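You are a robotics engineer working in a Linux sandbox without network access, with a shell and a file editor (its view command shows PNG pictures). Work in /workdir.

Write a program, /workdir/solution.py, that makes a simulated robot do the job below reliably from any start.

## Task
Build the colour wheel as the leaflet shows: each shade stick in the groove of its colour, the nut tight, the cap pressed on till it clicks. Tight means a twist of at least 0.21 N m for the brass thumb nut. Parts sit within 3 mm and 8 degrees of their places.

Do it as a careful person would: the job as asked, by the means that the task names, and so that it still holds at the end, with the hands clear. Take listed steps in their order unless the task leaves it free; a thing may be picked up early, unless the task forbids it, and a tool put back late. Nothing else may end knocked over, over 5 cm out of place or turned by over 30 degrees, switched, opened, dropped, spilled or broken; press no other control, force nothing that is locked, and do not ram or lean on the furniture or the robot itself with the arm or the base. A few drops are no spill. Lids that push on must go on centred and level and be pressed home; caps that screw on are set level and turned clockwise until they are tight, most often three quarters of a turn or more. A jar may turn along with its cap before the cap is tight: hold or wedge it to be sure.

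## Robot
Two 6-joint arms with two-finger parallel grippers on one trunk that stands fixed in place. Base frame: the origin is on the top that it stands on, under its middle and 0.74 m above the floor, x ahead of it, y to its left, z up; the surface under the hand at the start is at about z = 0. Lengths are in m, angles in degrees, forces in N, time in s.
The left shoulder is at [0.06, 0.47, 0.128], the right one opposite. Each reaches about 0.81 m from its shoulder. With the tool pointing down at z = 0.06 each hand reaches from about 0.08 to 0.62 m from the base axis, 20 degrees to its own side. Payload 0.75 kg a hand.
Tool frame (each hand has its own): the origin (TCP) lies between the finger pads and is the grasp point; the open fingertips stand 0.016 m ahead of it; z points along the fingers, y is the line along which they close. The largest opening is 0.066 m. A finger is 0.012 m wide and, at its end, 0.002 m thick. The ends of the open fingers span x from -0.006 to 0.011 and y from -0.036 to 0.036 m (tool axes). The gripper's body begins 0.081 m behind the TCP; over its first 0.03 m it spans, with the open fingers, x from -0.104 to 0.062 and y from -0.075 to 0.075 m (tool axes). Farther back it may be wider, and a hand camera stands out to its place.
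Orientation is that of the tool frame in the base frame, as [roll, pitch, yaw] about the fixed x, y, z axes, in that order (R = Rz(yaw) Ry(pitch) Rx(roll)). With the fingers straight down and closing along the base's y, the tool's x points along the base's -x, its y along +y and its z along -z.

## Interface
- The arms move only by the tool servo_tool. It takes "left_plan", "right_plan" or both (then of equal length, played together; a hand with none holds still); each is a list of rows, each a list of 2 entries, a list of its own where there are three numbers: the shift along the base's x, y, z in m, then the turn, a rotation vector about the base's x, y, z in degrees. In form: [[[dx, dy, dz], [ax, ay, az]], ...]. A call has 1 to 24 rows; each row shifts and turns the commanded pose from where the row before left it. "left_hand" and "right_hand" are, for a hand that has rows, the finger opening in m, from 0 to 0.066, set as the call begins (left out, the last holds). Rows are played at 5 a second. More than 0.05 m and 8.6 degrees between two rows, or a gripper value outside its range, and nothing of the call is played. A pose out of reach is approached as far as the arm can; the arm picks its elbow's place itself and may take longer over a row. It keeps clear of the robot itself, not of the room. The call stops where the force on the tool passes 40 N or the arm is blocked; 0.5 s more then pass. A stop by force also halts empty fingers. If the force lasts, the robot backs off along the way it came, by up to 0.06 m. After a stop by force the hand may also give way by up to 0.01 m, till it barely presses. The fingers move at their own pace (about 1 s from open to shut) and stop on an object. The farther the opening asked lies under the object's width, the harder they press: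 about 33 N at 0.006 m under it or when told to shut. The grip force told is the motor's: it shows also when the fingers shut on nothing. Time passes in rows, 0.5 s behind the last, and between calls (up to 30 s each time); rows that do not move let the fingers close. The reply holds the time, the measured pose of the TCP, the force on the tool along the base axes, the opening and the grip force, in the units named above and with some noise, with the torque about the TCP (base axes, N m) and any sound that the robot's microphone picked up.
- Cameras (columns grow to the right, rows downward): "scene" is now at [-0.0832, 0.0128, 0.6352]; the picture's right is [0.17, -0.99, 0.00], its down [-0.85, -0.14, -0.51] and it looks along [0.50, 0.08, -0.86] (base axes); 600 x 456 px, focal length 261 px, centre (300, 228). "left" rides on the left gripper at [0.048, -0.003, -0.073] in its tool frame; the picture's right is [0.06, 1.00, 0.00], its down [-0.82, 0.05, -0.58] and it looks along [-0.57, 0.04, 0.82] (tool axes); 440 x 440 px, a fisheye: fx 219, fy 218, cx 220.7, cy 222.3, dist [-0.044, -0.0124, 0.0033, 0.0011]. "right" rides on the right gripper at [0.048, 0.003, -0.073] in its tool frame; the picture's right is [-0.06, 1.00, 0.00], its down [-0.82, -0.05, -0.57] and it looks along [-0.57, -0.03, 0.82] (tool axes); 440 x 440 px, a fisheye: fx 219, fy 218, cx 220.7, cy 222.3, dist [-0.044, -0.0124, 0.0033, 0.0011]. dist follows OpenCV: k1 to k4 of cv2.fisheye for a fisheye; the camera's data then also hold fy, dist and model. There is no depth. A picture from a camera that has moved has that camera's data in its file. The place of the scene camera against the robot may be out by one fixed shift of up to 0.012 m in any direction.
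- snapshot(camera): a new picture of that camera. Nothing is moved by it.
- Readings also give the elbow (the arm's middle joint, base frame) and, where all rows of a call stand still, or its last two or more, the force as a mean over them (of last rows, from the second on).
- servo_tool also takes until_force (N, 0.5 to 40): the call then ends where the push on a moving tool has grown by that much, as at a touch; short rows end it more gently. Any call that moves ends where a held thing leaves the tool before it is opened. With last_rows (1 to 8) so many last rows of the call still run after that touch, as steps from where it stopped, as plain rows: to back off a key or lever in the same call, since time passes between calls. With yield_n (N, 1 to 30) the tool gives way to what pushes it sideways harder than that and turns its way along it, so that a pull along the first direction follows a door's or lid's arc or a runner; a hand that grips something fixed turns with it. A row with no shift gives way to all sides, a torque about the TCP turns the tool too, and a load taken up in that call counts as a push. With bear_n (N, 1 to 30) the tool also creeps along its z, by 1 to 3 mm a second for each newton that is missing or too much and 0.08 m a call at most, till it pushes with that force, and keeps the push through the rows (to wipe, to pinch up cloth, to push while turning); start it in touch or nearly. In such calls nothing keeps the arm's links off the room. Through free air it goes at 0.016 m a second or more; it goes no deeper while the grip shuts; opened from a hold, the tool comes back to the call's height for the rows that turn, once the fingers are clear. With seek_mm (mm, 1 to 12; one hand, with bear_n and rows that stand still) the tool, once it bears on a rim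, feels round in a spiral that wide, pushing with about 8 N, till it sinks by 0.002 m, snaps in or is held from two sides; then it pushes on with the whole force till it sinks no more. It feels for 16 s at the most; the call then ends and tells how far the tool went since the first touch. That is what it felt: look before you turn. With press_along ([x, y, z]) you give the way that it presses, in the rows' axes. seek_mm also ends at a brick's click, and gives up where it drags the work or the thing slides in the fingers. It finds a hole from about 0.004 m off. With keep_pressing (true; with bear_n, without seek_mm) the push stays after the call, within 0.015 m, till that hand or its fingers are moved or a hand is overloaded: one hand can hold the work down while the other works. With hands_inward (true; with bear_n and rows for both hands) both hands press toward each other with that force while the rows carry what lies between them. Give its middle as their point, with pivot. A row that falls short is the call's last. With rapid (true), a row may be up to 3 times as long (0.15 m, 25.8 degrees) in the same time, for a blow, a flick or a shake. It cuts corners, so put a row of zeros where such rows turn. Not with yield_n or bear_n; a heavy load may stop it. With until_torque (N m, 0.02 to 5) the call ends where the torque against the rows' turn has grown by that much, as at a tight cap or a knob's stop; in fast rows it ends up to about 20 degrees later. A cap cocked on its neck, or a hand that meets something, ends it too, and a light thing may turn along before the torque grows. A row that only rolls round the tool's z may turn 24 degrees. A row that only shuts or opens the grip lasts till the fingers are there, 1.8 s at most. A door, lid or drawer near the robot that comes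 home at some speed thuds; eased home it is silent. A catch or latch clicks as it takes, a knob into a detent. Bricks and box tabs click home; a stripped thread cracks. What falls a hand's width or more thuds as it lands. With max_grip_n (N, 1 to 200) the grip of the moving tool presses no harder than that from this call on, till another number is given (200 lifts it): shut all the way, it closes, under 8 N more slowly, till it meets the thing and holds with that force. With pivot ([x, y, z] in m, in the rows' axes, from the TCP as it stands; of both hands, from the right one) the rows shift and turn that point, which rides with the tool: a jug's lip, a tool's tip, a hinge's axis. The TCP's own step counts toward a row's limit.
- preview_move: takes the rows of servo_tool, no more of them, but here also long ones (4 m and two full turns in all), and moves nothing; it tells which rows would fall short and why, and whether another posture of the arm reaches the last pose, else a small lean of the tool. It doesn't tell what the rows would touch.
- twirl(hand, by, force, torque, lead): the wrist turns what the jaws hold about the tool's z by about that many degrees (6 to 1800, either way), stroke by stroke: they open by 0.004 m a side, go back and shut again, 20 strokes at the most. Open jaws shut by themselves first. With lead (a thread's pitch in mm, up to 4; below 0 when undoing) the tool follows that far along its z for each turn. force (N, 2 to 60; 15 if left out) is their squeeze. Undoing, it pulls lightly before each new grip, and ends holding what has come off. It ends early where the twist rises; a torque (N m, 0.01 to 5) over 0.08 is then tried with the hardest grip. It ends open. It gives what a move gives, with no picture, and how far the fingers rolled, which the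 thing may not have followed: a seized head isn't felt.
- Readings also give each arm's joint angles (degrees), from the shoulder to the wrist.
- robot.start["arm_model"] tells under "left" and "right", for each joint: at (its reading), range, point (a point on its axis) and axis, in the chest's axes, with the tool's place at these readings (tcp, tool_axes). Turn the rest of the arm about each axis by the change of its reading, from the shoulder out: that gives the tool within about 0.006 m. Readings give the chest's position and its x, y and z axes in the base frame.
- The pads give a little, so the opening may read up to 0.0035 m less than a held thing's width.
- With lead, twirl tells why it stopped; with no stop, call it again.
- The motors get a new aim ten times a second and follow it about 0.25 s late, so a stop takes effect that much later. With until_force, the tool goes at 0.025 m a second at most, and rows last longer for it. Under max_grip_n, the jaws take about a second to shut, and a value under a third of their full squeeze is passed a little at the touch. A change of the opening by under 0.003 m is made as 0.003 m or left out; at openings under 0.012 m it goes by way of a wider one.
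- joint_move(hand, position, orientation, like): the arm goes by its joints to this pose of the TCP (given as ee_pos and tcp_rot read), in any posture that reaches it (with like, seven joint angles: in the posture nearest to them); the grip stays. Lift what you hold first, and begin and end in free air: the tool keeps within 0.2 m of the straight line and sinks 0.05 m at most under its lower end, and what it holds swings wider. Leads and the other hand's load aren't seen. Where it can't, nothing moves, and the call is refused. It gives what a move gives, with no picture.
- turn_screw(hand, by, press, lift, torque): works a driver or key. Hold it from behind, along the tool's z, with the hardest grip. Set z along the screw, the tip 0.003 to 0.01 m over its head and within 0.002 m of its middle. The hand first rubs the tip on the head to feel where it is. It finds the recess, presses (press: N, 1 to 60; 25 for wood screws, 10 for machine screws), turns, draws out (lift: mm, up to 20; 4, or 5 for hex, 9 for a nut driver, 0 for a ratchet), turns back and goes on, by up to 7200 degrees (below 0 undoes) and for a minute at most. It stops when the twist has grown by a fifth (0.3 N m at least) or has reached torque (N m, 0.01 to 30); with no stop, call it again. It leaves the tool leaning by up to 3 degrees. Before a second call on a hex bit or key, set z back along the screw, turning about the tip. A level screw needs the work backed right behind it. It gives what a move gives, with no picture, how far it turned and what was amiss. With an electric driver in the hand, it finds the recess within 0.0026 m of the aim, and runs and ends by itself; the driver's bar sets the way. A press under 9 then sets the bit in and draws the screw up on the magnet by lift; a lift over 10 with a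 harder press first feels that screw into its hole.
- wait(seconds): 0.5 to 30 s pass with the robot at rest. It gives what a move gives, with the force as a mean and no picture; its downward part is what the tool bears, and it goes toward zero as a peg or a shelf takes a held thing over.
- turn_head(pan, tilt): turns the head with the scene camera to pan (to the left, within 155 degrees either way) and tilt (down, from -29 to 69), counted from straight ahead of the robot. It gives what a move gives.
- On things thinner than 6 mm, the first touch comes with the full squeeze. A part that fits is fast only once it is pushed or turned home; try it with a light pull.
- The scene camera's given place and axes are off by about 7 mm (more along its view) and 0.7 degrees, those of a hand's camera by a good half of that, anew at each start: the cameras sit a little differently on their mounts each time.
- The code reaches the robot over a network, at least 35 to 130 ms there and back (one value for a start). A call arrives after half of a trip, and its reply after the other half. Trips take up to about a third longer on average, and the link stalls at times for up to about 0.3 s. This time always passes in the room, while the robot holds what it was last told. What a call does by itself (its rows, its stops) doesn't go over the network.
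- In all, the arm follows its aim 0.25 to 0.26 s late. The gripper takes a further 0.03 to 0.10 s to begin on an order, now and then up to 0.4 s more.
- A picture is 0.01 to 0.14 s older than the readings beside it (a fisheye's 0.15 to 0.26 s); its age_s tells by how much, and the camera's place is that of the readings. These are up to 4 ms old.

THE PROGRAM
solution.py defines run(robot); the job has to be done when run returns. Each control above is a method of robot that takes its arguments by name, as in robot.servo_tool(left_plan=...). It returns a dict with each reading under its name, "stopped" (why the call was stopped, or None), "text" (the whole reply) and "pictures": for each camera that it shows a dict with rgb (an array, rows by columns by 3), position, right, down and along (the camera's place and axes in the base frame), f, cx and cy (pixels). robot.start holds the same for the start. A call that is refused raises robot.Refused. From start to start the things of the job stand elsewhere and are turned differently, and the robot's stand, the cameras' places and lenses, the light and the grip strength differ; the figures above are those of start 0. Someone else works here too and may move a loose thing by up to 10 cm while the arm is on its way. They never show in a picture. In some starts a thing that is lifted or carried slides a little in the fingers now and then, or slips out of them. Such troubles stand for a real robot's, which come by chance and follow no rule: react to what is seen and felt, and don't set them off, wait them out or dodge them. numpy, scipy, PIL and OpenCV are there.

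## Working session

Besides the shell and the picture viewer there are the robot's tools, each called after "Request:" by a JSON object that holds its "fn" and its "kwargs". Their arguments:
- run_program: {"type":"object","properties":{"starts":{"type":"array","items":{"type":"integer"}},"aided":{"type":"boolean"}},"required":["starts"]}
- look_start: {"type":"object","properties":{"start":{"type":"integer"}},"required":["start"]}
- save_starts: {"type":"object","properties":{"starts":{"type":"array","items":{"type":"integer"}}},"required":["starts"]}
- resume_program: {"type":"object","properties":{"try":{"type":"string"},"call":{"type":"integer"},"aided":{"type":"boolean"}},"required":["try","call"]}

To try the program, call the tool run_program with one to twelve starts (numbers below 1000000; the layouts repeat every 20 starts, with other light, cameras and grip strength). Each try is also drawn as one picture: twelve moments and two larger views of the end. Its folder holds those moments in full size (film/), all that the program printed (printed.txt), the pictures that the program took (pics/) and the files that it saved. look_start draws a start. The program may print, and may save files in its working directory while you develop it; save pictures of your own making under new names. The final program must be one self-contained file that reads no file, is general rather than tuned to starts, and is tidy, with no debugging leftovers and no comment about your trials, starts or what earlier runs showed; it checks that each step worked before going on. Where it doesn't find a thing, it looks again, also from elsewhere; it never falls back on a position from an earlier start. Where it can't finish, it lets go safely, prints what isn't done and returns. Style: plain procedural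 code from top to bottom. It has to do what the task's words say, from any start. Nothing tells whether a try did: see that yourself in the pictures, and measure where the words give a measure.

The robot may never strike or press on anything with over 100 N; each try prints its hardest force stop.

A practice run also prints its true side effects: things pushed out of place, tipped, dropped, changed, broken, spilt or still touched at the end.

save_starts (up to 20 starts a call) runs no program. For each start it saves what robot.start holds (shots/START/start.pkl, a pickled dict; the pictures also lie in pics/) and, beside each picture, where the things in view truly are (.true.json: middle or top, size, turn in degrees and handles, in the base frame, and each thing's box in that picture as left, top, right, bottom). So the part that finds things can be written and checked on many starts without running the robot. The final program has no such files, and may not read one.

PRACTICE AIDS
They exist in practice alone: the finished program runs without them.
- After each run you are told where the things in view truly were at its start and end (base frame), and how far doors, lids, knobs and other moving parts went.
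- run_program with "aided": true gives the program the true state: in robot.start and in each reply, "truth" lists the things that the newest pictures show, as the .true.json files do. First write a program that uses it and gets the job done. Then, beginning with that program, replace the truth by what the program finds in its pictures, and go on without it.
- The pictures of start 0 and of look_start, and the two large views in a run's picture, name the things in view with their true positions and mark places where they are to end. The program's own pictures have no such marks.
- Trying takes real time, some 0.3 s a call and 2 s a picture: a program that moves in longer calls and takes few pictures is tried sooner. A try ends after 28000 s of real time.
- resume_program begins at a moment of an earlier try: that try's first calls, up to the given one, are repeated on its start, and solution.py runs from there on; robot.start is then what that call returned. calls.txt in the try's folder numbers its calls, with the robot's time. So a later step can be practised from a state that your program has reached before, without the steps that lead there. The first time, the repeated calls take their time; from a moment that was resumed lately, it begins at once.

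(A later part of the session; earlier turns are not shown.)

```bash
cd /workdir; ls; wc -l src/*; cat build.sh; cat src/a_geom.py src/b_arm.py
```

```text
build.sh
dev
pics
runs
shots
show.py
solution.py
src
start0
   83 src/a_geom.py
  196 src/b_arm.py
  156 src/c_cam.py
  118 src/d_wheel.py
   47 src/dbg.py
   80 src/e_stick.py
  129 src/f_way.py
   80 src/g_plan.py
  113 src/h_find.py
   67 src/i_ready.py
  128 src/j_sticks.py
   43 src/x1.py
   69 src/x2.py
   53 src/x3.py
   22 src/x4.py
   31 src/x5.py
   20 src/x6.py
   24 src/xc.py
 1459 total
#!/bin/sh
cd /workdir
cat src/[a-w]_*.py > dev/lib.py
cat dev/lib.py src/dbg.py "$@" > solution.py
python -c "import solution"
"""Builds the colour wheel: twelve shade sticks, cover, sleeve, washer, nut and cap."""
import cv2
import numpy as np
from scipy.ndimage import map_coordinates
from scipy.optimize import least_squares
from scipy.spatial import cKDTree
from scipy.spatial.transform import Rotation

HANDS = ("left", "right")
UP = np.array([0.0, 0.0, 1.0])
DEG = np.pi / 180


class Trouble(Exception):
    """A step that cannot be finished."""


# ---------------------------------------------------------------- geometry

def unit(v):
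    v = np.asarray(v, float)
    return v / (np.linalg.norm(v, axis=-1, keepdims=True) + 1e-12)


def rotation(vector):
    return cv2.Rodrigues(np.asarray(vector, float))[0]


def turn_z(angle):
    return rotation([0, 0, angle])


def frame(axes=None, origin=(0, 0, 0)):
    pose = np.eye(4)
    if axes is not None:
        pose[:3, :3] = axes
    pose[:3, 3] = origin
    return pose


def inverse(pose):
    return frame(pose[:3, :3].T, -pose[:3, :3].T @ pose[:3, 3])


def apply(pose, points):
    return np.asarray(points, float) @ pose[:3, :3].T + pose[:3, 3]


def nudge(v):
    """The pose of a small shift v[:3] and turn v[3:]."""
    return frame(rotation(v[3:]), v[:3])


def shifted(pose, shift):
    return frame(pose[:3, :3], pose[:3, 3] + shift)


def gap(to, start):
    """Shift and rotation vector, in base axes, that lead from one pose to another."""
    turn = to[:3, :3] @ start[:3, :3].T
    sine = 0.5 * np.array([turn[2, 1] - turn[1, 2], turn[0, 2] - turn[2, 0], turn[1, 0] - turn[0, 1]])
    size, cosine = np.linalg.norm(sine), 0.5 * (np.trace(turn) - 1)
    if cosine < -0.9:
        return np.r_[to[:3, 3] - start[:3, 3], Rotation.from_matrix(turn).as_rotvec()]
    return np.r_[to[:3, 3] - start[:3, 3], sine * (np.arctan2(size, cosine) / size if size > 1e-12 else 1)]


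def wrap(angle):
    return (angle + np.pi) % (2 * np.pi) - np.pi


def bearing(v):
    return np.arctan2(v[1], v[0])


def level(angle):
    return np.array([np.cos(angle), np.sin(angle), 0.0])


def tool_axes(heading, lean=0.0):
    """Fingers down, the camera looking towards heading; lean tips the fingers that way too."""
    return turn_z(heading) @ rotation([0, -lean, 0]) @ np.diag([-1.0, 1.0, -1.0])


# ---------------------------------------------------------------- arms

JOINTS = [0, 1, 3, 4, 5, 6]
JOINT_LOW = np.array([-170, -95, 25, -100, 14, -172]) * DEG
JOINT_HIGH = np.array([170, 66, 150, 100, 121, 172]) * DEG
ARMS = {}
WORLD = {}


def set_up(robot):
    """Notes each arm's geometry; joint offsets and camera mounts are calibrated later."""
    start = robot.start
    WORLD.clear()
    WORLD.update(robot=robot, reply=start, views=[], places={}, built=[], rails=[])
    chest = frame(np.array(start["chest axes"]).T, start["chest position"])
    for hand in HANDS:
        model = start["arm_model"][hand]
        tcp = chest @ frame(Rotation.from_matrix(np.array(model["tool_axes"]).T).as_matrix(), model["tcp"])
        mount = inverse(tcp) @ camera_pose(start["pictures"][hand])
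        ARMS[hand] = arm = dict(
            axes=unit(np.array(model["axis"])[JOINTS] @ chest[:3, :3].T),
            points=apply(chest, np.array(model["point"])[JOINTS]),
            zero=np.array(model["at"])[JOINTS] * DEG, tcp=tcp, aim=tcp.copy(),
            told_mount=mount, mount=mount.copy(), offsets=np.zeros(6), sag=np.zeros(6), drag=np.zeros(6), load=None, held=np.eye(4))
        arm["q"] = arm["zero"].copy()
        arm["shoulder"] = arm["points"][1]


def forward(hand, q):
    """Pose of the TCP at joint angles q, and its Jacobian."""
    arm = ARMS[hand]
    turn, shift = np.eye(3), np.zeros(3)
    axes, points = np.empty((6, 3)), np.empty((6, 3))
    for j in range(6):
        axes[j], points[j] = turn @ arm["axes"][j], turn @ arm["points"][j] + shift
        turn = turn @ rotation(arm["axes"][j] * (q[j] - arm["zero"][j]))
        shift = points[j] - turn @ arm["points"][j]
    pose = frame(turn, shift) @ arm["tcp"]
    return pose, np.vstack([np.cross(axes, pose[:3, 3] - points).T, axes.T])


def solve(hand, pose, seed):
    """Joint angles near seed that give the pose, or None."""
    q = np.array(seed, float)
    for _ in range(25):
        here, jacobian = forward(hand, q)
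        error = gap(pose, here)
        if np.abs(error).max() < 1e-6:
            return q
        step = np.linalg.solve(jacobian.T @ jacobian + 1e-7 * np.eye(6), jacobian.T @ error)
        q += step / max(1, np.abs(step).max() / 0.5)
    return None


def posture(hand, pose, margin=0.0):
    """Motor angles that truly bring the TCP to the pose, elbow up, or None if out of range."""
    arm = ARMS[hand]
    wrist = pose[:3, 3] - 0.2 * pose[:3, 2] - arm["shoulder"]
    if np.linalg.norm(wrist) > 0.602:
        return None
    side = arm["axes"][0, 2]
    seed = np.array([side * bearing(wrist), 0.3, 1.3, 0, 1.3, side * wrap(bearing(wrist) - bearing(pose[:3, 1]) + np.pi / 2)])
    q = solve(hand, pose, seed)
    if q is None:
        return None
    q = wrap(q - arm["offsets"])
    return q if np.all(q > JOINT_LOW + margin) and np.all(q < JOINT_HIGH - margin) else None


def hand_pose(hand):
    arm = ARMS[hand]
    return forward(hand, arm["q"] + arm["offsets"])[0]


def lag(hand, q, way):
    """How far each joint trails its aim, through weight and friction, when it runs this way."""
    reach = 0.306 * np.sin(q[1] + 0.197) + 0.3 * np.sin(q[1] + q[2])
    middle = np.array([0, 0.15 - 3.2 * reach, -0.4, 0, 0, 0])
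    friction = np.array([0.15, 0.28 + 2.0 * reach, 0.53, 0.16, 0.27, 0.22])
    return (middle + friction * way) * DEG + ARMS[hand]["sag"] + ARMS[hand]["drag"] * way


def note(reply):
    """Takes in the readings of a reply."""
    WORLD["reply"] = reply
    for hand in HANDS:
        arm = ARMS[hand]
        told = np.array(reply[hand + "_joint angles"])[JOINTS] * DEG
        axes = Rotation.from_euler("xyz", reply[hand + "_tcp_rot"], degrees=True).as_matrix()
        q = solve(hand, frame(axes, reply[hand + "_ee_pos"]), told)
        arm["q"] = told if q is None or np.abs(q - told).max() > DEG else q
    return reply


def reading(hand, name):
    return np.array(WORLD["reply"][hand + "_" + name])


def play(hand, aims, opening=None, rest=0, **options):
    """Sends the aim through these poses; returns the last reply. A stop that was not asked for is trouble."""
    arm = ARMS[hand]
    rows, last = [], arm["aim"]
    for aim in aims:
        step = gap(aim, last)
        parts = int(max(np.linalg.norm(step[:3]) / 0.049, np.linalg.norm(step[3:]) / (8.5 * DEG))) + 1
        rows += [[(step[:3] / parts).tolist(), (step[3:] / parts / DEG).tolist()]] * parts
        last = aim
    rows += [[[0, 0, 0], [0, 0, 0]]] * rest
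    if opening is not None:
        options[hand + "_hand"] = float(opening)
    arm["aim"] = last
    for first in range(0, len(rows), 24):
        reply = note(WORLD["robot"].servo_tool(**{hand + "_plan": rows[first:first + 24]}, **options))
        options.pop(hand + "_hand", None)
        if reply["stopped"] or "out of reach" in reply["text"]:
            arm["aim"] = forward(hand, arm["q"])[0]
            if not {"until_force", "until_torque", "bear_n"} & set(options):
                raise Trouble(reply["stopped"] or "the %s arm fell short" % hand)
            break
    return reply


def line(hand, q, goal, pace=0.03, bow=0.0):
    """Motor angles along the way from posture q to a pose; bow bends the way to its left."""
    offsets = ARMS[hand]["offsets"]
    start = forward(hand, q + offsets)[0]
    way = gap(goal, start)
    end = solve(hand, goal, q + offsets) if np.linalg.norm(way[3:]) < 20 * DEG and np.linalg.norm(way[:3]) < 0.05 else None
    end = posture(hand, goal) if end is None else end - offsets
    if end is None or np.any(end < JOINT_LOW - [0, 0, 8 * DEG, 0, 0, 0] - 2 * DEG) or np.any(end > JOINT_HIGH + 2 * DEG):
        raise Trouble("a pose is out of the %s arm's reach" % hand)
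    swing = max(np.linalg.norm(way[3:]), abs(end[5] - q[5] - end[0] + q[0]), np.abs(end - q).max() / 1.5)
    count = int(max((np.linalg.norm(way[:3]) + 2 * abs(bow)) / pace, swing / (8 * DEG))) + 1
    path = []
    for share in np.arange(1, count) / count:
        between = q + share * (end - q) + offsets
        place = start[:3, 3] + share * way[:3] + 4 * share * (1 - share) * bow * unit(np.cross(UP, way[:3]))
        exact = solve(hand, frame(forward(hand, between)[0][:3, :3], place), between)
        path.append((between if exact is None or exact[2] < 20 * DEG else exact) - offsets)
    return path + [end]


def running(q, before):
    """The way that each joint runs between two postures, 0 for one that stands."""
    return np.sign(q - before) * (np.abs(q - before) > 0.04 * DEG)


def follow(hand, path, **options):
    """Runs through these motor angles, taking up the slack first and leading each joint by its friction."""
    path = [ARMS[hand]["q"]] + path
    ways = [running(q, before) for before, q in zip(path, path[1:])]
    return play(hand, [forward(hand, q + lag(hand, q, way))[0] for q, way in zip(path, ways[:1] + ways)], **options)


def move(hand, goal, pace=0.03, **options):
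    """Moves the TCP along a straight line to a true pose."""
    return follow(hand, line(hand, ARMS[hand]["q"], goal, pace), rest=2, **options)


def step(hand, goal):
    """A short and exact move by the joints; its miss corrects the model of their sag and friction."""
    arm = ARMS[hand]
    q = line(hand, arm["q"], goal)[-1]
    way = running(q, arm["q"])
    aim = forward(hand, q + lag(hand, q, way))[0]
    try:
        reply = note(WORLD["robot"].joint_move(hand=hand, position=aim[:3, 3].tolist(), like=(np.insert(q, 2, 0) / DEG).tolist(),
                                               orientation=Rotation.from_matrix(aim[:3, :3]).as_euler("xyz", degrees=True).tolist()))
    except WORLD["robot"].Refused:
        return move(hand, goal, 0.01)
    arm["aim"] = forward(hand, arm["q"])[0] if reply["stopped"] else aim
    if reply["stopped"]:
        raise Trouble(reply["stopped"])
    reply = note(WORLD["robot"].wait(seconds=0.5))
    if np.linalg.norm(gap(goal, hand_pose(hand))[:3]) < 0.005:
        miss = 0.12 * np.clip(q - arm["q"], -0.5 * DEG, 0.5 * DEG)
        arm.update(sag=arm["sag"] + miss * np.abs(way), drag=arm["drag"] + miss * way)
    return reply


def settle(hand, goal, sideways=0.0006):
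    """Comes down to the goal from just above it, again and again until the load stands on the spot."""
    held = ARMS[hand]["held"]
    for attempt in range(7):
        if attempt:
            step(hand, shifted(goal, UP * 0.005))
        step(hand, goal)
        error = gap(goal @ held, hand_pose(hand) @ held)
        if np.hypot(*error[:2]) < sideways * (1 + 0.12 * attempt) and abs(error[2]) < 0.0015:
            return


def set_fingers(hand, opening, **options):
    play(hand, [], opening, rest=2, **options)
    return float(reading(hand, "gripper_width"))
```

```bash
cd /workdir; cat src/c_cam.py src/d_wheel.py src/e_stick.py
```

```text
# ---------------------------------------------------------------- cameras

def camera_pose(picture):
    axes = np.array([picture["right"], picture["down"], picture["along"]]).T
    return frame(Rotation.from_matrix(axes).as_matrix(), picture["position"])


def look(camera):
    """A new picture, with the camera's calibrated pose."""
    picture = dict(note(WORLD["robot"].snapshot(camera=camera))["pictures"][camera])
    picture.update(image=picture["rgb"].astype(np.float32), pose=camera_pose(picture))
    if camera in HANDS:
        picture.update(hand=camera, q=ARMS[camera]["q"], opening=float(reading(camera, "gripper_width")),
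                       pose=hand_pose(camera) @ ARMS[camera]["mount"])
    return picture


def project(picture, points):
    """Pixels of points given in the camera's frame."""
    x, y, z = np.moveaxis(np.asarray(points, float), -1, 0)
    if "dist" in picture:
        radius = np.hypot(x, y) + 1e-12
        angle = np.arctan2(radius, z)
        scale = angle * np.polyval(np.r_[picture["dist"][::-1], 1], np.minimum(angle, 1.3) ** 2) / radius
    else:
        scale = 1 / np.maximum(z, 1e-6)
    return np.stack([x * scale * picture["f"] + picture["cx"], y * scale * picture.get("fy", picture["f"]) + picture["cy"]], -1)


def pixels(picture, points):
    """Pixels of points given in the base frame."""
    return project(picture, apply(inverse(picture["pose"]), points))


def rays(picture, uv):
    """Lines of sight of pixels, in the camera's frame."""
    uv = np.asarray(uv, float)
    x, y = (uv[..., 0] - picture["cx"]) / picture["f"], (uv[..., 1] - picture["cy"]) / picture.get("fy", picture["f"])
    if "dist" not in picture:
        return unit(np.stack([x, y, np.ones_like(x)], -1))
    angle = radius = np.hypot(x, y) + 1e-12
    for _ in range(8):
        angle = radius / np.polyval(np.r_[picture["dist"][::-1], 1], np.minimum(angle, 1.3) ** 2)
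    return np.stack([x / radius * np.sin(angle), y / radius * np.sin(angle), np.cos(angle)], -1)


def sample(image, uv):
    where = [uv[..., 1].ravel(), uv[..., 0].ravel()]
    layers = [map_coordinates(image[..., c], where, order=1, mode="nearest") for c in range(image.shape[2])]
    return np.stack(layers, -1).reshape(uv.shape[:-1] + (-1,))


def tint(rgb):
    """Two hue coordinates that shadows hardly change, and a weak measure of brightness."""
    red, green, blue = np.moveaxis(np.asarray(rgb, np.float32), -1, 0)
    total = red + green + blue + 30
    return np.stack([(red - green) / total, (blue - 0.5 * (red + green)) / total, 0.08 * np.log(total)], -1)


def tone(rgb):
    """Colours on a scale where light and colour cast only add a constant, with hue counting for more than brightness."""
    logs = np.log(np.asarray(rgb, np.float32) + 20)
    return logs - 0.6 * logs.mean(-1, keepdims=True)


def plan_view(picture, plane, half_x, half_y, cell):
    """The picture laid flat on a plane (rows along its x), and the base-frame point of each cell."""
    grid = np.stack(np.meshgrid(np.arange(-half_x, half_x + cell / 2, cell), np.arange(-half_y, half_y + cell / 2, cell), 0.0,
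                                indexing="ij"), -1)[:, :, 0]
    points = apply(plane, grid)
    uv = pixels(picture, points).astype(np.float32)
    return cv2.remap(picture["image"], uv[..., 0], uv[..., 1], cv2.INTER_LINEAR), points


def likeness(tints, uv, expected):
    """Correlation between the tints at sets of pixels and the expected ones."""
    rows, columns = tints.shape[:2]
    seen = tints[np.clip(np.rint(uv[..., 1]).astype(int), 0, rows - 1), np.clip(np.rint(uv[..., 0]).astype(int), 0, columns - 1)]
    seen, expected = seen - seen.mean(-2, keepdims=True), expected - expected.mean(0)
    return (seen * expected).sum((-1, -2)) / np.sqrt((seen ** 2).sum((-1, -2)) * (expected ** 2).sum() + 1e-9)


def in_view(picture, uv):
    rows, columns = picture["image"].shape[:2]
    if "dist" in picture:
        return np.hypot(uv[..., 0] - picture["cx"], uv[..., 1] - picture["cy"]) < 0.48 * rows
    return (uv > 1).all(-1) & (uv[..., 0] < columns - 2) & (uv[..., 1] < rows - 2)


def rough_fit(picture, scale, pose, spots, colours, reach, spread):
    """Moves a pose (in the camera's frame), first by up to reach pixels, to where its spots show these colours."""
    image = cv2.GaussianBlur(scale(picture["image"]), (0, 0), 1.0)
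    uv = project(picture, apply(pose, spots))
    keep = in_view(picture, uv)
    if keep.sum() < 25:
        return pose
    spots, expected, uv = spots[keep], scale(colours)[keep], uv[keep]
    steps = np.arange(-reach, reach + 1, 2.0)
    shifts = np.stack(np.meshgrid(steps, steps), -1).reshape(-1, 2)
    shift = shifts[likeness(image, uv + shifts[:, None], expected).argmax()]
    pose = nudge(np.r_[0, 0, 0, np.cross(rays(picture, uv.mean(0)), rays(picture, uv.mean(0) + shift))]) @ pose
    dice = np.random.RandomState(0)
    for size in (1, 1, 0.7, 0.5, 0.35, 0.25):
        tries = dice.randn(300, 6) * spread * size
        moved = np.einsum("nij,pj->npi", Rotation.from_rotvec(tries[:, 3:]).as_matrix(), spots) + tries[:, None, :3]
        scores = likeness(image, project(picture, apply(pose, moved)), expected)
        pose = pose @ nudge(tries[np.argsort(-scores)[:6]].mean(0))
    return pose


def edge_normals(picture, pose, points, along, outward):
    """Pixels of model edge points and the outward normals of their edges in the picture."""
    uv = project(picture, apply(pose, points))
    tangent = project(picture, apply(pose, points + 1e-4 * along)) - uv
    normal = unit(np.c_[tangent[:, 1], -tangent[:, 0]])
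    return uv, normal * np.sign((normal * (project(picture, apply(pose, points + 1e-4 * outward)) - uv)).sum(1))[:, None]


def sharpen_edges(picture, uv, normal, offset, width=2.0):
    """Moves each offset to where the colour is half way between the edge's two sides."""
    for _ in range(2):
        run = sample(picture["image"], uv[:, None] + (offset[:, None] + np.linspace(-width, width, 9))[..., None] * normal[:, None])
        step = run[:, 0] - run[:, -1]
        share = ((run - run[:, -1:]) * step[:, None]).sum(2) / ((step ** 2).sum(1)[:, None] + 1e-6)
        offset = offset + np.clip((share[:, 1:-1].sum(1) + 0.5) * width / 4 - width, -1, 1)
    return uv + offset[:, None] * normal


def colour_edges(picture, uv, normal, inside, outside, reach):
    """Looks along each normal for the step from the inside colour to the outside one."""
    offsets = np.arange(-reach - 1.5, reach + 1.51, 0.5)
    run = tint(sample(picture["image"], uv[:, None] + offsets[None, :, None] * normal[:, None]))
    inside, outside, offsets = tint(inside)[:, None], tint(outside)[:, None], offsets[3:-3]
    misfit = np.linalg.norm(run[:, :-6] - run[:, 6:] - inside + outside, axis=2) / np.linalg.norm(inside - outside, axis=2)
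    stray = np.linalg.norm((run[:, :-6] - inside)[..., :2], axis=2) + np.linalg.norm((run[:, 6:] - outside)[..., :2], axis=2)
    best = np.argmin(misfit + stray + 0.02 * np.abs(offsets), 1)
    each = np.arange(len(uv))
    return sharpen_edges(picture, uv, normal, offsets[best]), (misfit[each, best] < 0.65) & (stray[each, best] < 0.3)


def fit_edges(picture, pose, points, uv, normal, scale, prior, spread):
    """Robust fit of a pose (in the camera's frame) to edge points; returns it, the misses and the information."""
    def misses(p):
        return ((project(picture, apply(p, points)) - uv) * normal).sum(1)

    stiffness = np.diag((0.5 / np.asarray(spread)) ** 2)
    for _ in range(4):
        miss = misses(pose)
        slope = np.array([(misses(pose @ nudge(1e-5 * e)) - miss) / 1e-5 for e in np.eye(6)]).T
        weight = 1 / (1 + (miss / scale) ** 2) ** 2
        information = slope.T @ (slope * weight[:, None])
        drift = gap(inverse(prior) @ pose, np.eye(4))
        pose = pose @ nudge(-np.linalg.solve(information + stiffness, slope.T @ (weight * miss) + stiffness @ drift))
    return pose, misses(pose), information / 0.5 ** 2


# ---------------------------------------------------------------- the wheel and the calibration

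# The wheel's frame lies in the middle of its top, x along the red groove; the colours follow clockwise.
COLOURS = {
    "red": (200, 35, 35), "orange": (225, 105, 25), "yellow": (210, 200, 30), "green": (50, 175, 35),
    "teal": (35, 145, 130), "blue": (35, 85, 200), "purple": (125, 45, 180), "pink": (235, 100, 170),
    "brown": (105, 60, 38), "black": (38, 38, 38), "grey": (135, 138, 140), "white": (230, 228, 222)}
WOOD = (195, 172, 130)
MAT_TOP = 0.008
WHEEL_TOP = 0.048
POST_HEIGHT, PIN_HEIGHT, PIN_CIRCLE = 0.088, 0.006, 0.0329
STEM_START, HEAD_START, HEAD_END, STEM_HALF, HEAD_HALF = 0.0378, 0.0696, 0.079, 0.00556, 0.0133


def groove_axes(colour):
    return turn_z(-list(COLOURS).index(colour) * 30 * DEG)


def wheel_patches():
    """Points on the wheel's top and their colours."""
    points, colours = [], []
    for colour, rgb in COLOURS.items():
        spots = [(0.0745, 0.0097), (0.0745, -0.0097), (0.063, 0)]
        spots += [(0.054, 0), (0.072, 0), (0.095, 0)] if colour in WORLD["built"] else [(0.042, 0), (0.052, 0), (0.074, 0)]
        points += [groove_axes(colour) @ [r, t, 0] for r, t in spots]
        points += [groove_axes(colour) @ level(15 * DEG) * r for r in (0.048, 0.058, 0.067, 0.076)]
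        colours += [rgb] * len(spots) + [WOOD] * 4
    return np.array(points), np.array(colours, float)


def wheel_edges():
    """Points on the outlines of the T-shaped colour marks that no stick hides, their normals and colours."""
    points, normals, colours = [], [], []
    for colour, rgb in COLOURS.items():
        for side in (1, -1):
            edge = [(HEAD_START, side * t, -1, 0) for t in (0.0088, 0.011)]
            edge += [(r, side * HEAD_HALF, 0, side) for r in (0.072, 0.0743, 0.0766)]
            edge += [(HEAD_END, side * t, 1, 0) for t in (0.0088, 0.011)]
            if colour not in WORLD["built"]:
                edge += [(r, side * STEM_HALF, 0, side) for r in (0.04, 0.0425, 0.045, 0.047, 0.0665)]
                edge += [(STEM_START, side * t, -1, 0) for t in (0.001, 0.003)]
                edge += [(HEAD_END, side * t, 1, 0) for t in (0.002, 0.0055)]
            points += [groove_axes(colour) @ [e[0], e[1], 0] for e in edge]
            normals += [groove_axes(colour) @ [e[2], e[3], 0] for e in edge]
            colours += [rgb] * len(edge)
    return np.array(points), np.array(normals), np.array(colours, float)


def spot_wheel(picture):
    """Searches the whole table for the wheel; returns its rough pose and how well it matches."""
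    cell = 0.0025
    flat, points = plan_view(picture, frame(None, [0.3, 0, WHEEL_TOP]), 0.36, 0.45, cell)
    flat = cv2.GaussianBlur(tint(flat), (0, 0), 0.8)
    spots, colours = wheel_patches()
    vivid = cv2.boxFilter(np.linalg.norm(flat[..., :2] - cv2.blur(flat[..., :2], (9, 9)), axis=2), -1, (61, 61))
    centres = np.argwhere(vivid > 0.35 * vivid.max())
    centres = centres[(centres % 2 == 0).all(1)]
    best = (-1, None)
    for yaw in np.arange(0, 360, 6) * DEG:
        offsets = (spots[::2] @ turn_z(yaw).T)[:, 1::-1] / cell
        scores = likeness(flat, centres[:, None, ::-1] + offsets, tint(colours[::2]))
        if scores.max() > best[0]:
            best = (scores.max(), frame(turn_z(yaw), points[tuple(centres[scores.argmax()])]))
    return best[1], best[0]


def measure_wheel(picture, reach=0, spread=(0.01, 0.05)):
    """Fits the colour marks; returns the wheel's pose in the camera's frame, its information and the edges' count."""
    pose = inverse(picture["pose"]) @ WORLD["wheel"]
    if reach:
        pose = rough_fit(picture, tint, pose, *wheel_patches(), reach, [0.003, 0.003, 0.006, 0.03, 0.03, 0.04])
    prior = pose
    points, outward, colours = wheel_edges()
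    for search, scale in ((4, 3), (3, 1.5), (2, 0.8), (1.5, 0.6)):
        uv, normal = edge_normals(picture, pose, points, np.cross(UP, outward), outward)
        uv, good = colour_edges(picture, uv, normal, colours, np.tile(WOOD, (len(uv), 1)), search)
        good &= in_view(picture, uv)
        pose, miss, information = fit_edges(picture, pose, points[good], uv[good], normal[good], scale, prior, np.repeat(spread, 3))
    return pose, information, int((np.abs(miss) < 0.7).sum())


def calibrate():
    """Finds the joint offsets, camera mounts and wheel pose that explain all views of the wheel."""
    views = WORLD["views"]
    wheel = WORLD["wheel"]

    def unpack(x):
        return ({h: x[6 + 12 * i:12 + 12 * i] for i, h in enumerate(HANDS)},
                {h: ARMS[h]["told_mount"] @ nudge(x[12 + 12 * i:18 + 12 * i]) for i, h in enumerate(HANDS)}, wheel @ nudge(x[:6]))

    def misses(x):
        offsets, mounts, pose = unpack(x)
        out = [x[[0, 1, 5]] / [0.03, 0.03, 0.1], [(pose[2, 3] - WHEEL_TOP) / 0.002], pose[:2, 2] / 0.04]
        out += [x[6 + 12 * i:18 + 12 * i] / ([0.02, 0.01, 0.01, 0.06, 0.04, 0.06] + [0.004] * 3 + [0.006] * 3) for i in range(2)]
        for hand, q, seen, weights in views:
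            expected = inverse(forward(hand, q + offsets[hand])[0] @ mounts[hand]) @ pose
            out.append(weights @ gap(inverse(seen) @ expected, np.eye(4)))
        return np.concatenate(out)

    start = np.concatenate([np.zeros(6)] + [np.r_[ARMS[h]["offsets"], gap(inverse(ARMS[h]["told_mount"]) @ ARMS[h]["mount"], np.eye(4))]
                                            for h in HANDS])
    fit = least_squares(misses, start, loss="soft_l1", f_scale=3.0, x_scale=0.01, max_nfev=12)
    offsets, mounts, WORLD["wheel"] = unpack(fit.x)
    for hand in HANDS:
        ARMS[hand].update(offsets=offsets[hand], mount=mounts[hand])
    return fit


def add_view(hand):
    """Looks at the wheel for the calibration; tells whether it was seen well."""
    picture = look(hand)
    pose, information, count = measure_wheel(picture, 36 if sum(v[0] == hand for v in WORLD["views"]) < 3 else 12)
    if count < 110:
        return False
    spread = np.linalg.inv(information) + np.diag([0.0002 ** 2] * 3 + [0.001 ** 2] * 3)
    WORLD["views"].append((hand, picture["q"], pose, np.linalg.cholesky(np.linalg.inv(spread)).T))
    return True


# ---------------------------------------------------------------- seeing sticks

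# A stick's frame lies in the middle of its hole on the labelled face, x towards the nail.
STICK_THICK, STICK_HALF, LABEL_HALF, HOLE = 0.0015, 0.00568, 0.0039, 0.00257
STICK_BACK, LABEL_START, LABEL_END, BODY_END, NAIL_END = -0.007, 0.0173, 0.0434, 0.049, 0.073


def stick_edges(labelled):
    """Points on the outlines of a stick's white body and their normals, which lead off the white."""
    edge = []
    for side in (1, -1):
        edge += [(x, side * STICK_HALF, 0, side) for x in np.arange(0, 0.047, 0.003)]
        for x, y, _ in map(level, side * np.arange(10, 180, 22.5) * DEG):
            edge += [(HOLE * x, HOLE * y, -x, -y)]
            edge += [(STICK_BACK + STICK_HALF * (1 + x), STICK_HALF * y, x, y)] if x < 0 else []
        if labelled:
            edge += [(x, side * LABEL_HALF, 0, -side) for x in np.arange(0.0195, 0.042, 0.003)]
            edge += [(x, side * y, way, 0) for x, way in ((LABEL_START, 1), (LABEL_END, -1)) for y in (0.0005, 0.0015, 0.0025)]
    edge = np.array(edge)
    return np.c_[edge[:, :2], np.zeros(len(edge))], np.c_[edge[:, 2:], np.zeros(len(edge))]


def fading_edges(picture, uv, normal, reach):
    """Looks along each normal for the step from white to anything else."""
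    offsets = np.arange(-reach - 1, reach + 1.01, 0.5)
    run = np.log(sample(picture["image"], uv[:, None] + offsets[None, :, None] * normal[:, None]).min(2) + 15)
    drop = run[:, :-4] - run[:, 4:]
    best = np.argmax(np.minimum(drop, 0.25 + 0.2 * drop) * np.exp(-0.25 * (offsets[2:-2] / reach) ** 2), 1)
    return sharpen_edges(picture, uv, normal, offsets[2:-2][best], 1.6), drop[np.arange(len(uv)), best] > 0.07


def fit_stick(picture, colour, pose, spread, prior=None):
    """Fits a stick's outlines; returns its pose and the share of the outlines that was found."""
    camera = picture["pose"]
    pose, prior = inverse(camera) @ pose, inverse(camera) @ (pose if prior is None else prior)
    points, outward = stick_edges(colour != "white")
    for search, scale in ((3, 2), (2, 1.2), (1.5, 0.6), (1.5, 0.4)):
        uv, normal = edge_normals(picture, pose, points, np.cross(UP, outward), outward)
        uv, good = fading_edges(picture, uv, normal, search)
        good &= in_view(picture, uv)
        pose, miss, _ = fit_edges(picture, pose, points[good], uv[good], normal[good], scale, prior, spread)
    return camera @ pose, (np.abs(miss) < 0.7).sum() / len(points)


def stick_paint(colour, x, y):
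    """The colours at points in the plane of a stick; a middling grey stands for what lies under it."""
    body = (np.abs(y) < STICK_HALF) & (x > STICK_BACK) & (x < BODY_END) & (np.hypot(x, y) > HOLE)
    label = (np.abs(y) < LABEL_HALF) & (x > LABEL_START) & (x < LABEL_END)
    nail = (np.abs(y) < 0.0062) & (x >= BODY_END) & (x < NAIL_END)
    paint, white = np.array(COLOURS[colour]), np.array(COLOURS["white"])
    return np.select([nail[..., None], label[..., None], body[..., None]], [paint, 0.8 * paint + 0.2 * white, white], (140, 137, 130))


def shows_colour(picture, pose, colour):
    """Whether a stick's nail, judged against its white body, has this colour rather than another."""
    nail = [[x, y, 0] for x in np.arange(0.052, 0.068, 0.002) for y in (-0.003, -0.001, 0.001, 0.003)]
    body = [[x, y, 0] for x in np.arange(0.006, 0.015, 0.002) for y in (-0.003, 0, 0.003)]
    nail, body = (sample(picture["image"], pixels(picture, apply(pose, spots))) for spots in (nail, body))
    seen = tint(np.percentile(nail, 35, axis=0) / (np.median(body, 0) + 1) * COLOURS["white"])
    misfits = {other: np.linalg.norm((seen - tint(rgb)) * [1, 1, 2.5]) for other, rgb in COLOURS.items()}
    return misfits[colour] < min(misfits.values()) + 0.02


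def see_stick(picture, colour, pose, reach):
    """Finds a stick within reach pixels of where it is expected; returns its pose, or None."""
    middle = frame(None, [0.025, 0, 0])
    x, y = (grid.ravel() for grid in np.meshgrid(np.arange(-0.0105, 0.068, 0.0033), [-0.008, -0.0048, -0.002, 0, 0.002, 0.0048, 0.008]))
    x, y = x[(x < BODY_END) | (np.abs(y) < 0.003)], y[(x < BODY_END) | (np.abs(y) < 0.003)]
    spread = np.array([0.003, 0.003, 0.004, 0.04, 0.06, 0.05])
    fits = [fit_stick(picture, colour, pose, spread)]
    if fits[0][1] < 0.85:
        for loose in (0.7, 1.6):
            guess = rough_fit(picture, tone, inverse(picture["pose"]) @ pose @ middle, np.c_[x - 0.025, y, 0 * x],
                              stick_paint(colour, x, y), reach, spread * loose)
            guess = picture["pose"] @ guess @ inverse(middle)
            fits.append(fit_stick(picture, colour, guess, spread, frame(pose[:3, :3], guess[:3, 3])))
    pose, share = max(fits, key=lambda fit: fit[1])
    return pose if share > 0.6 else None
```

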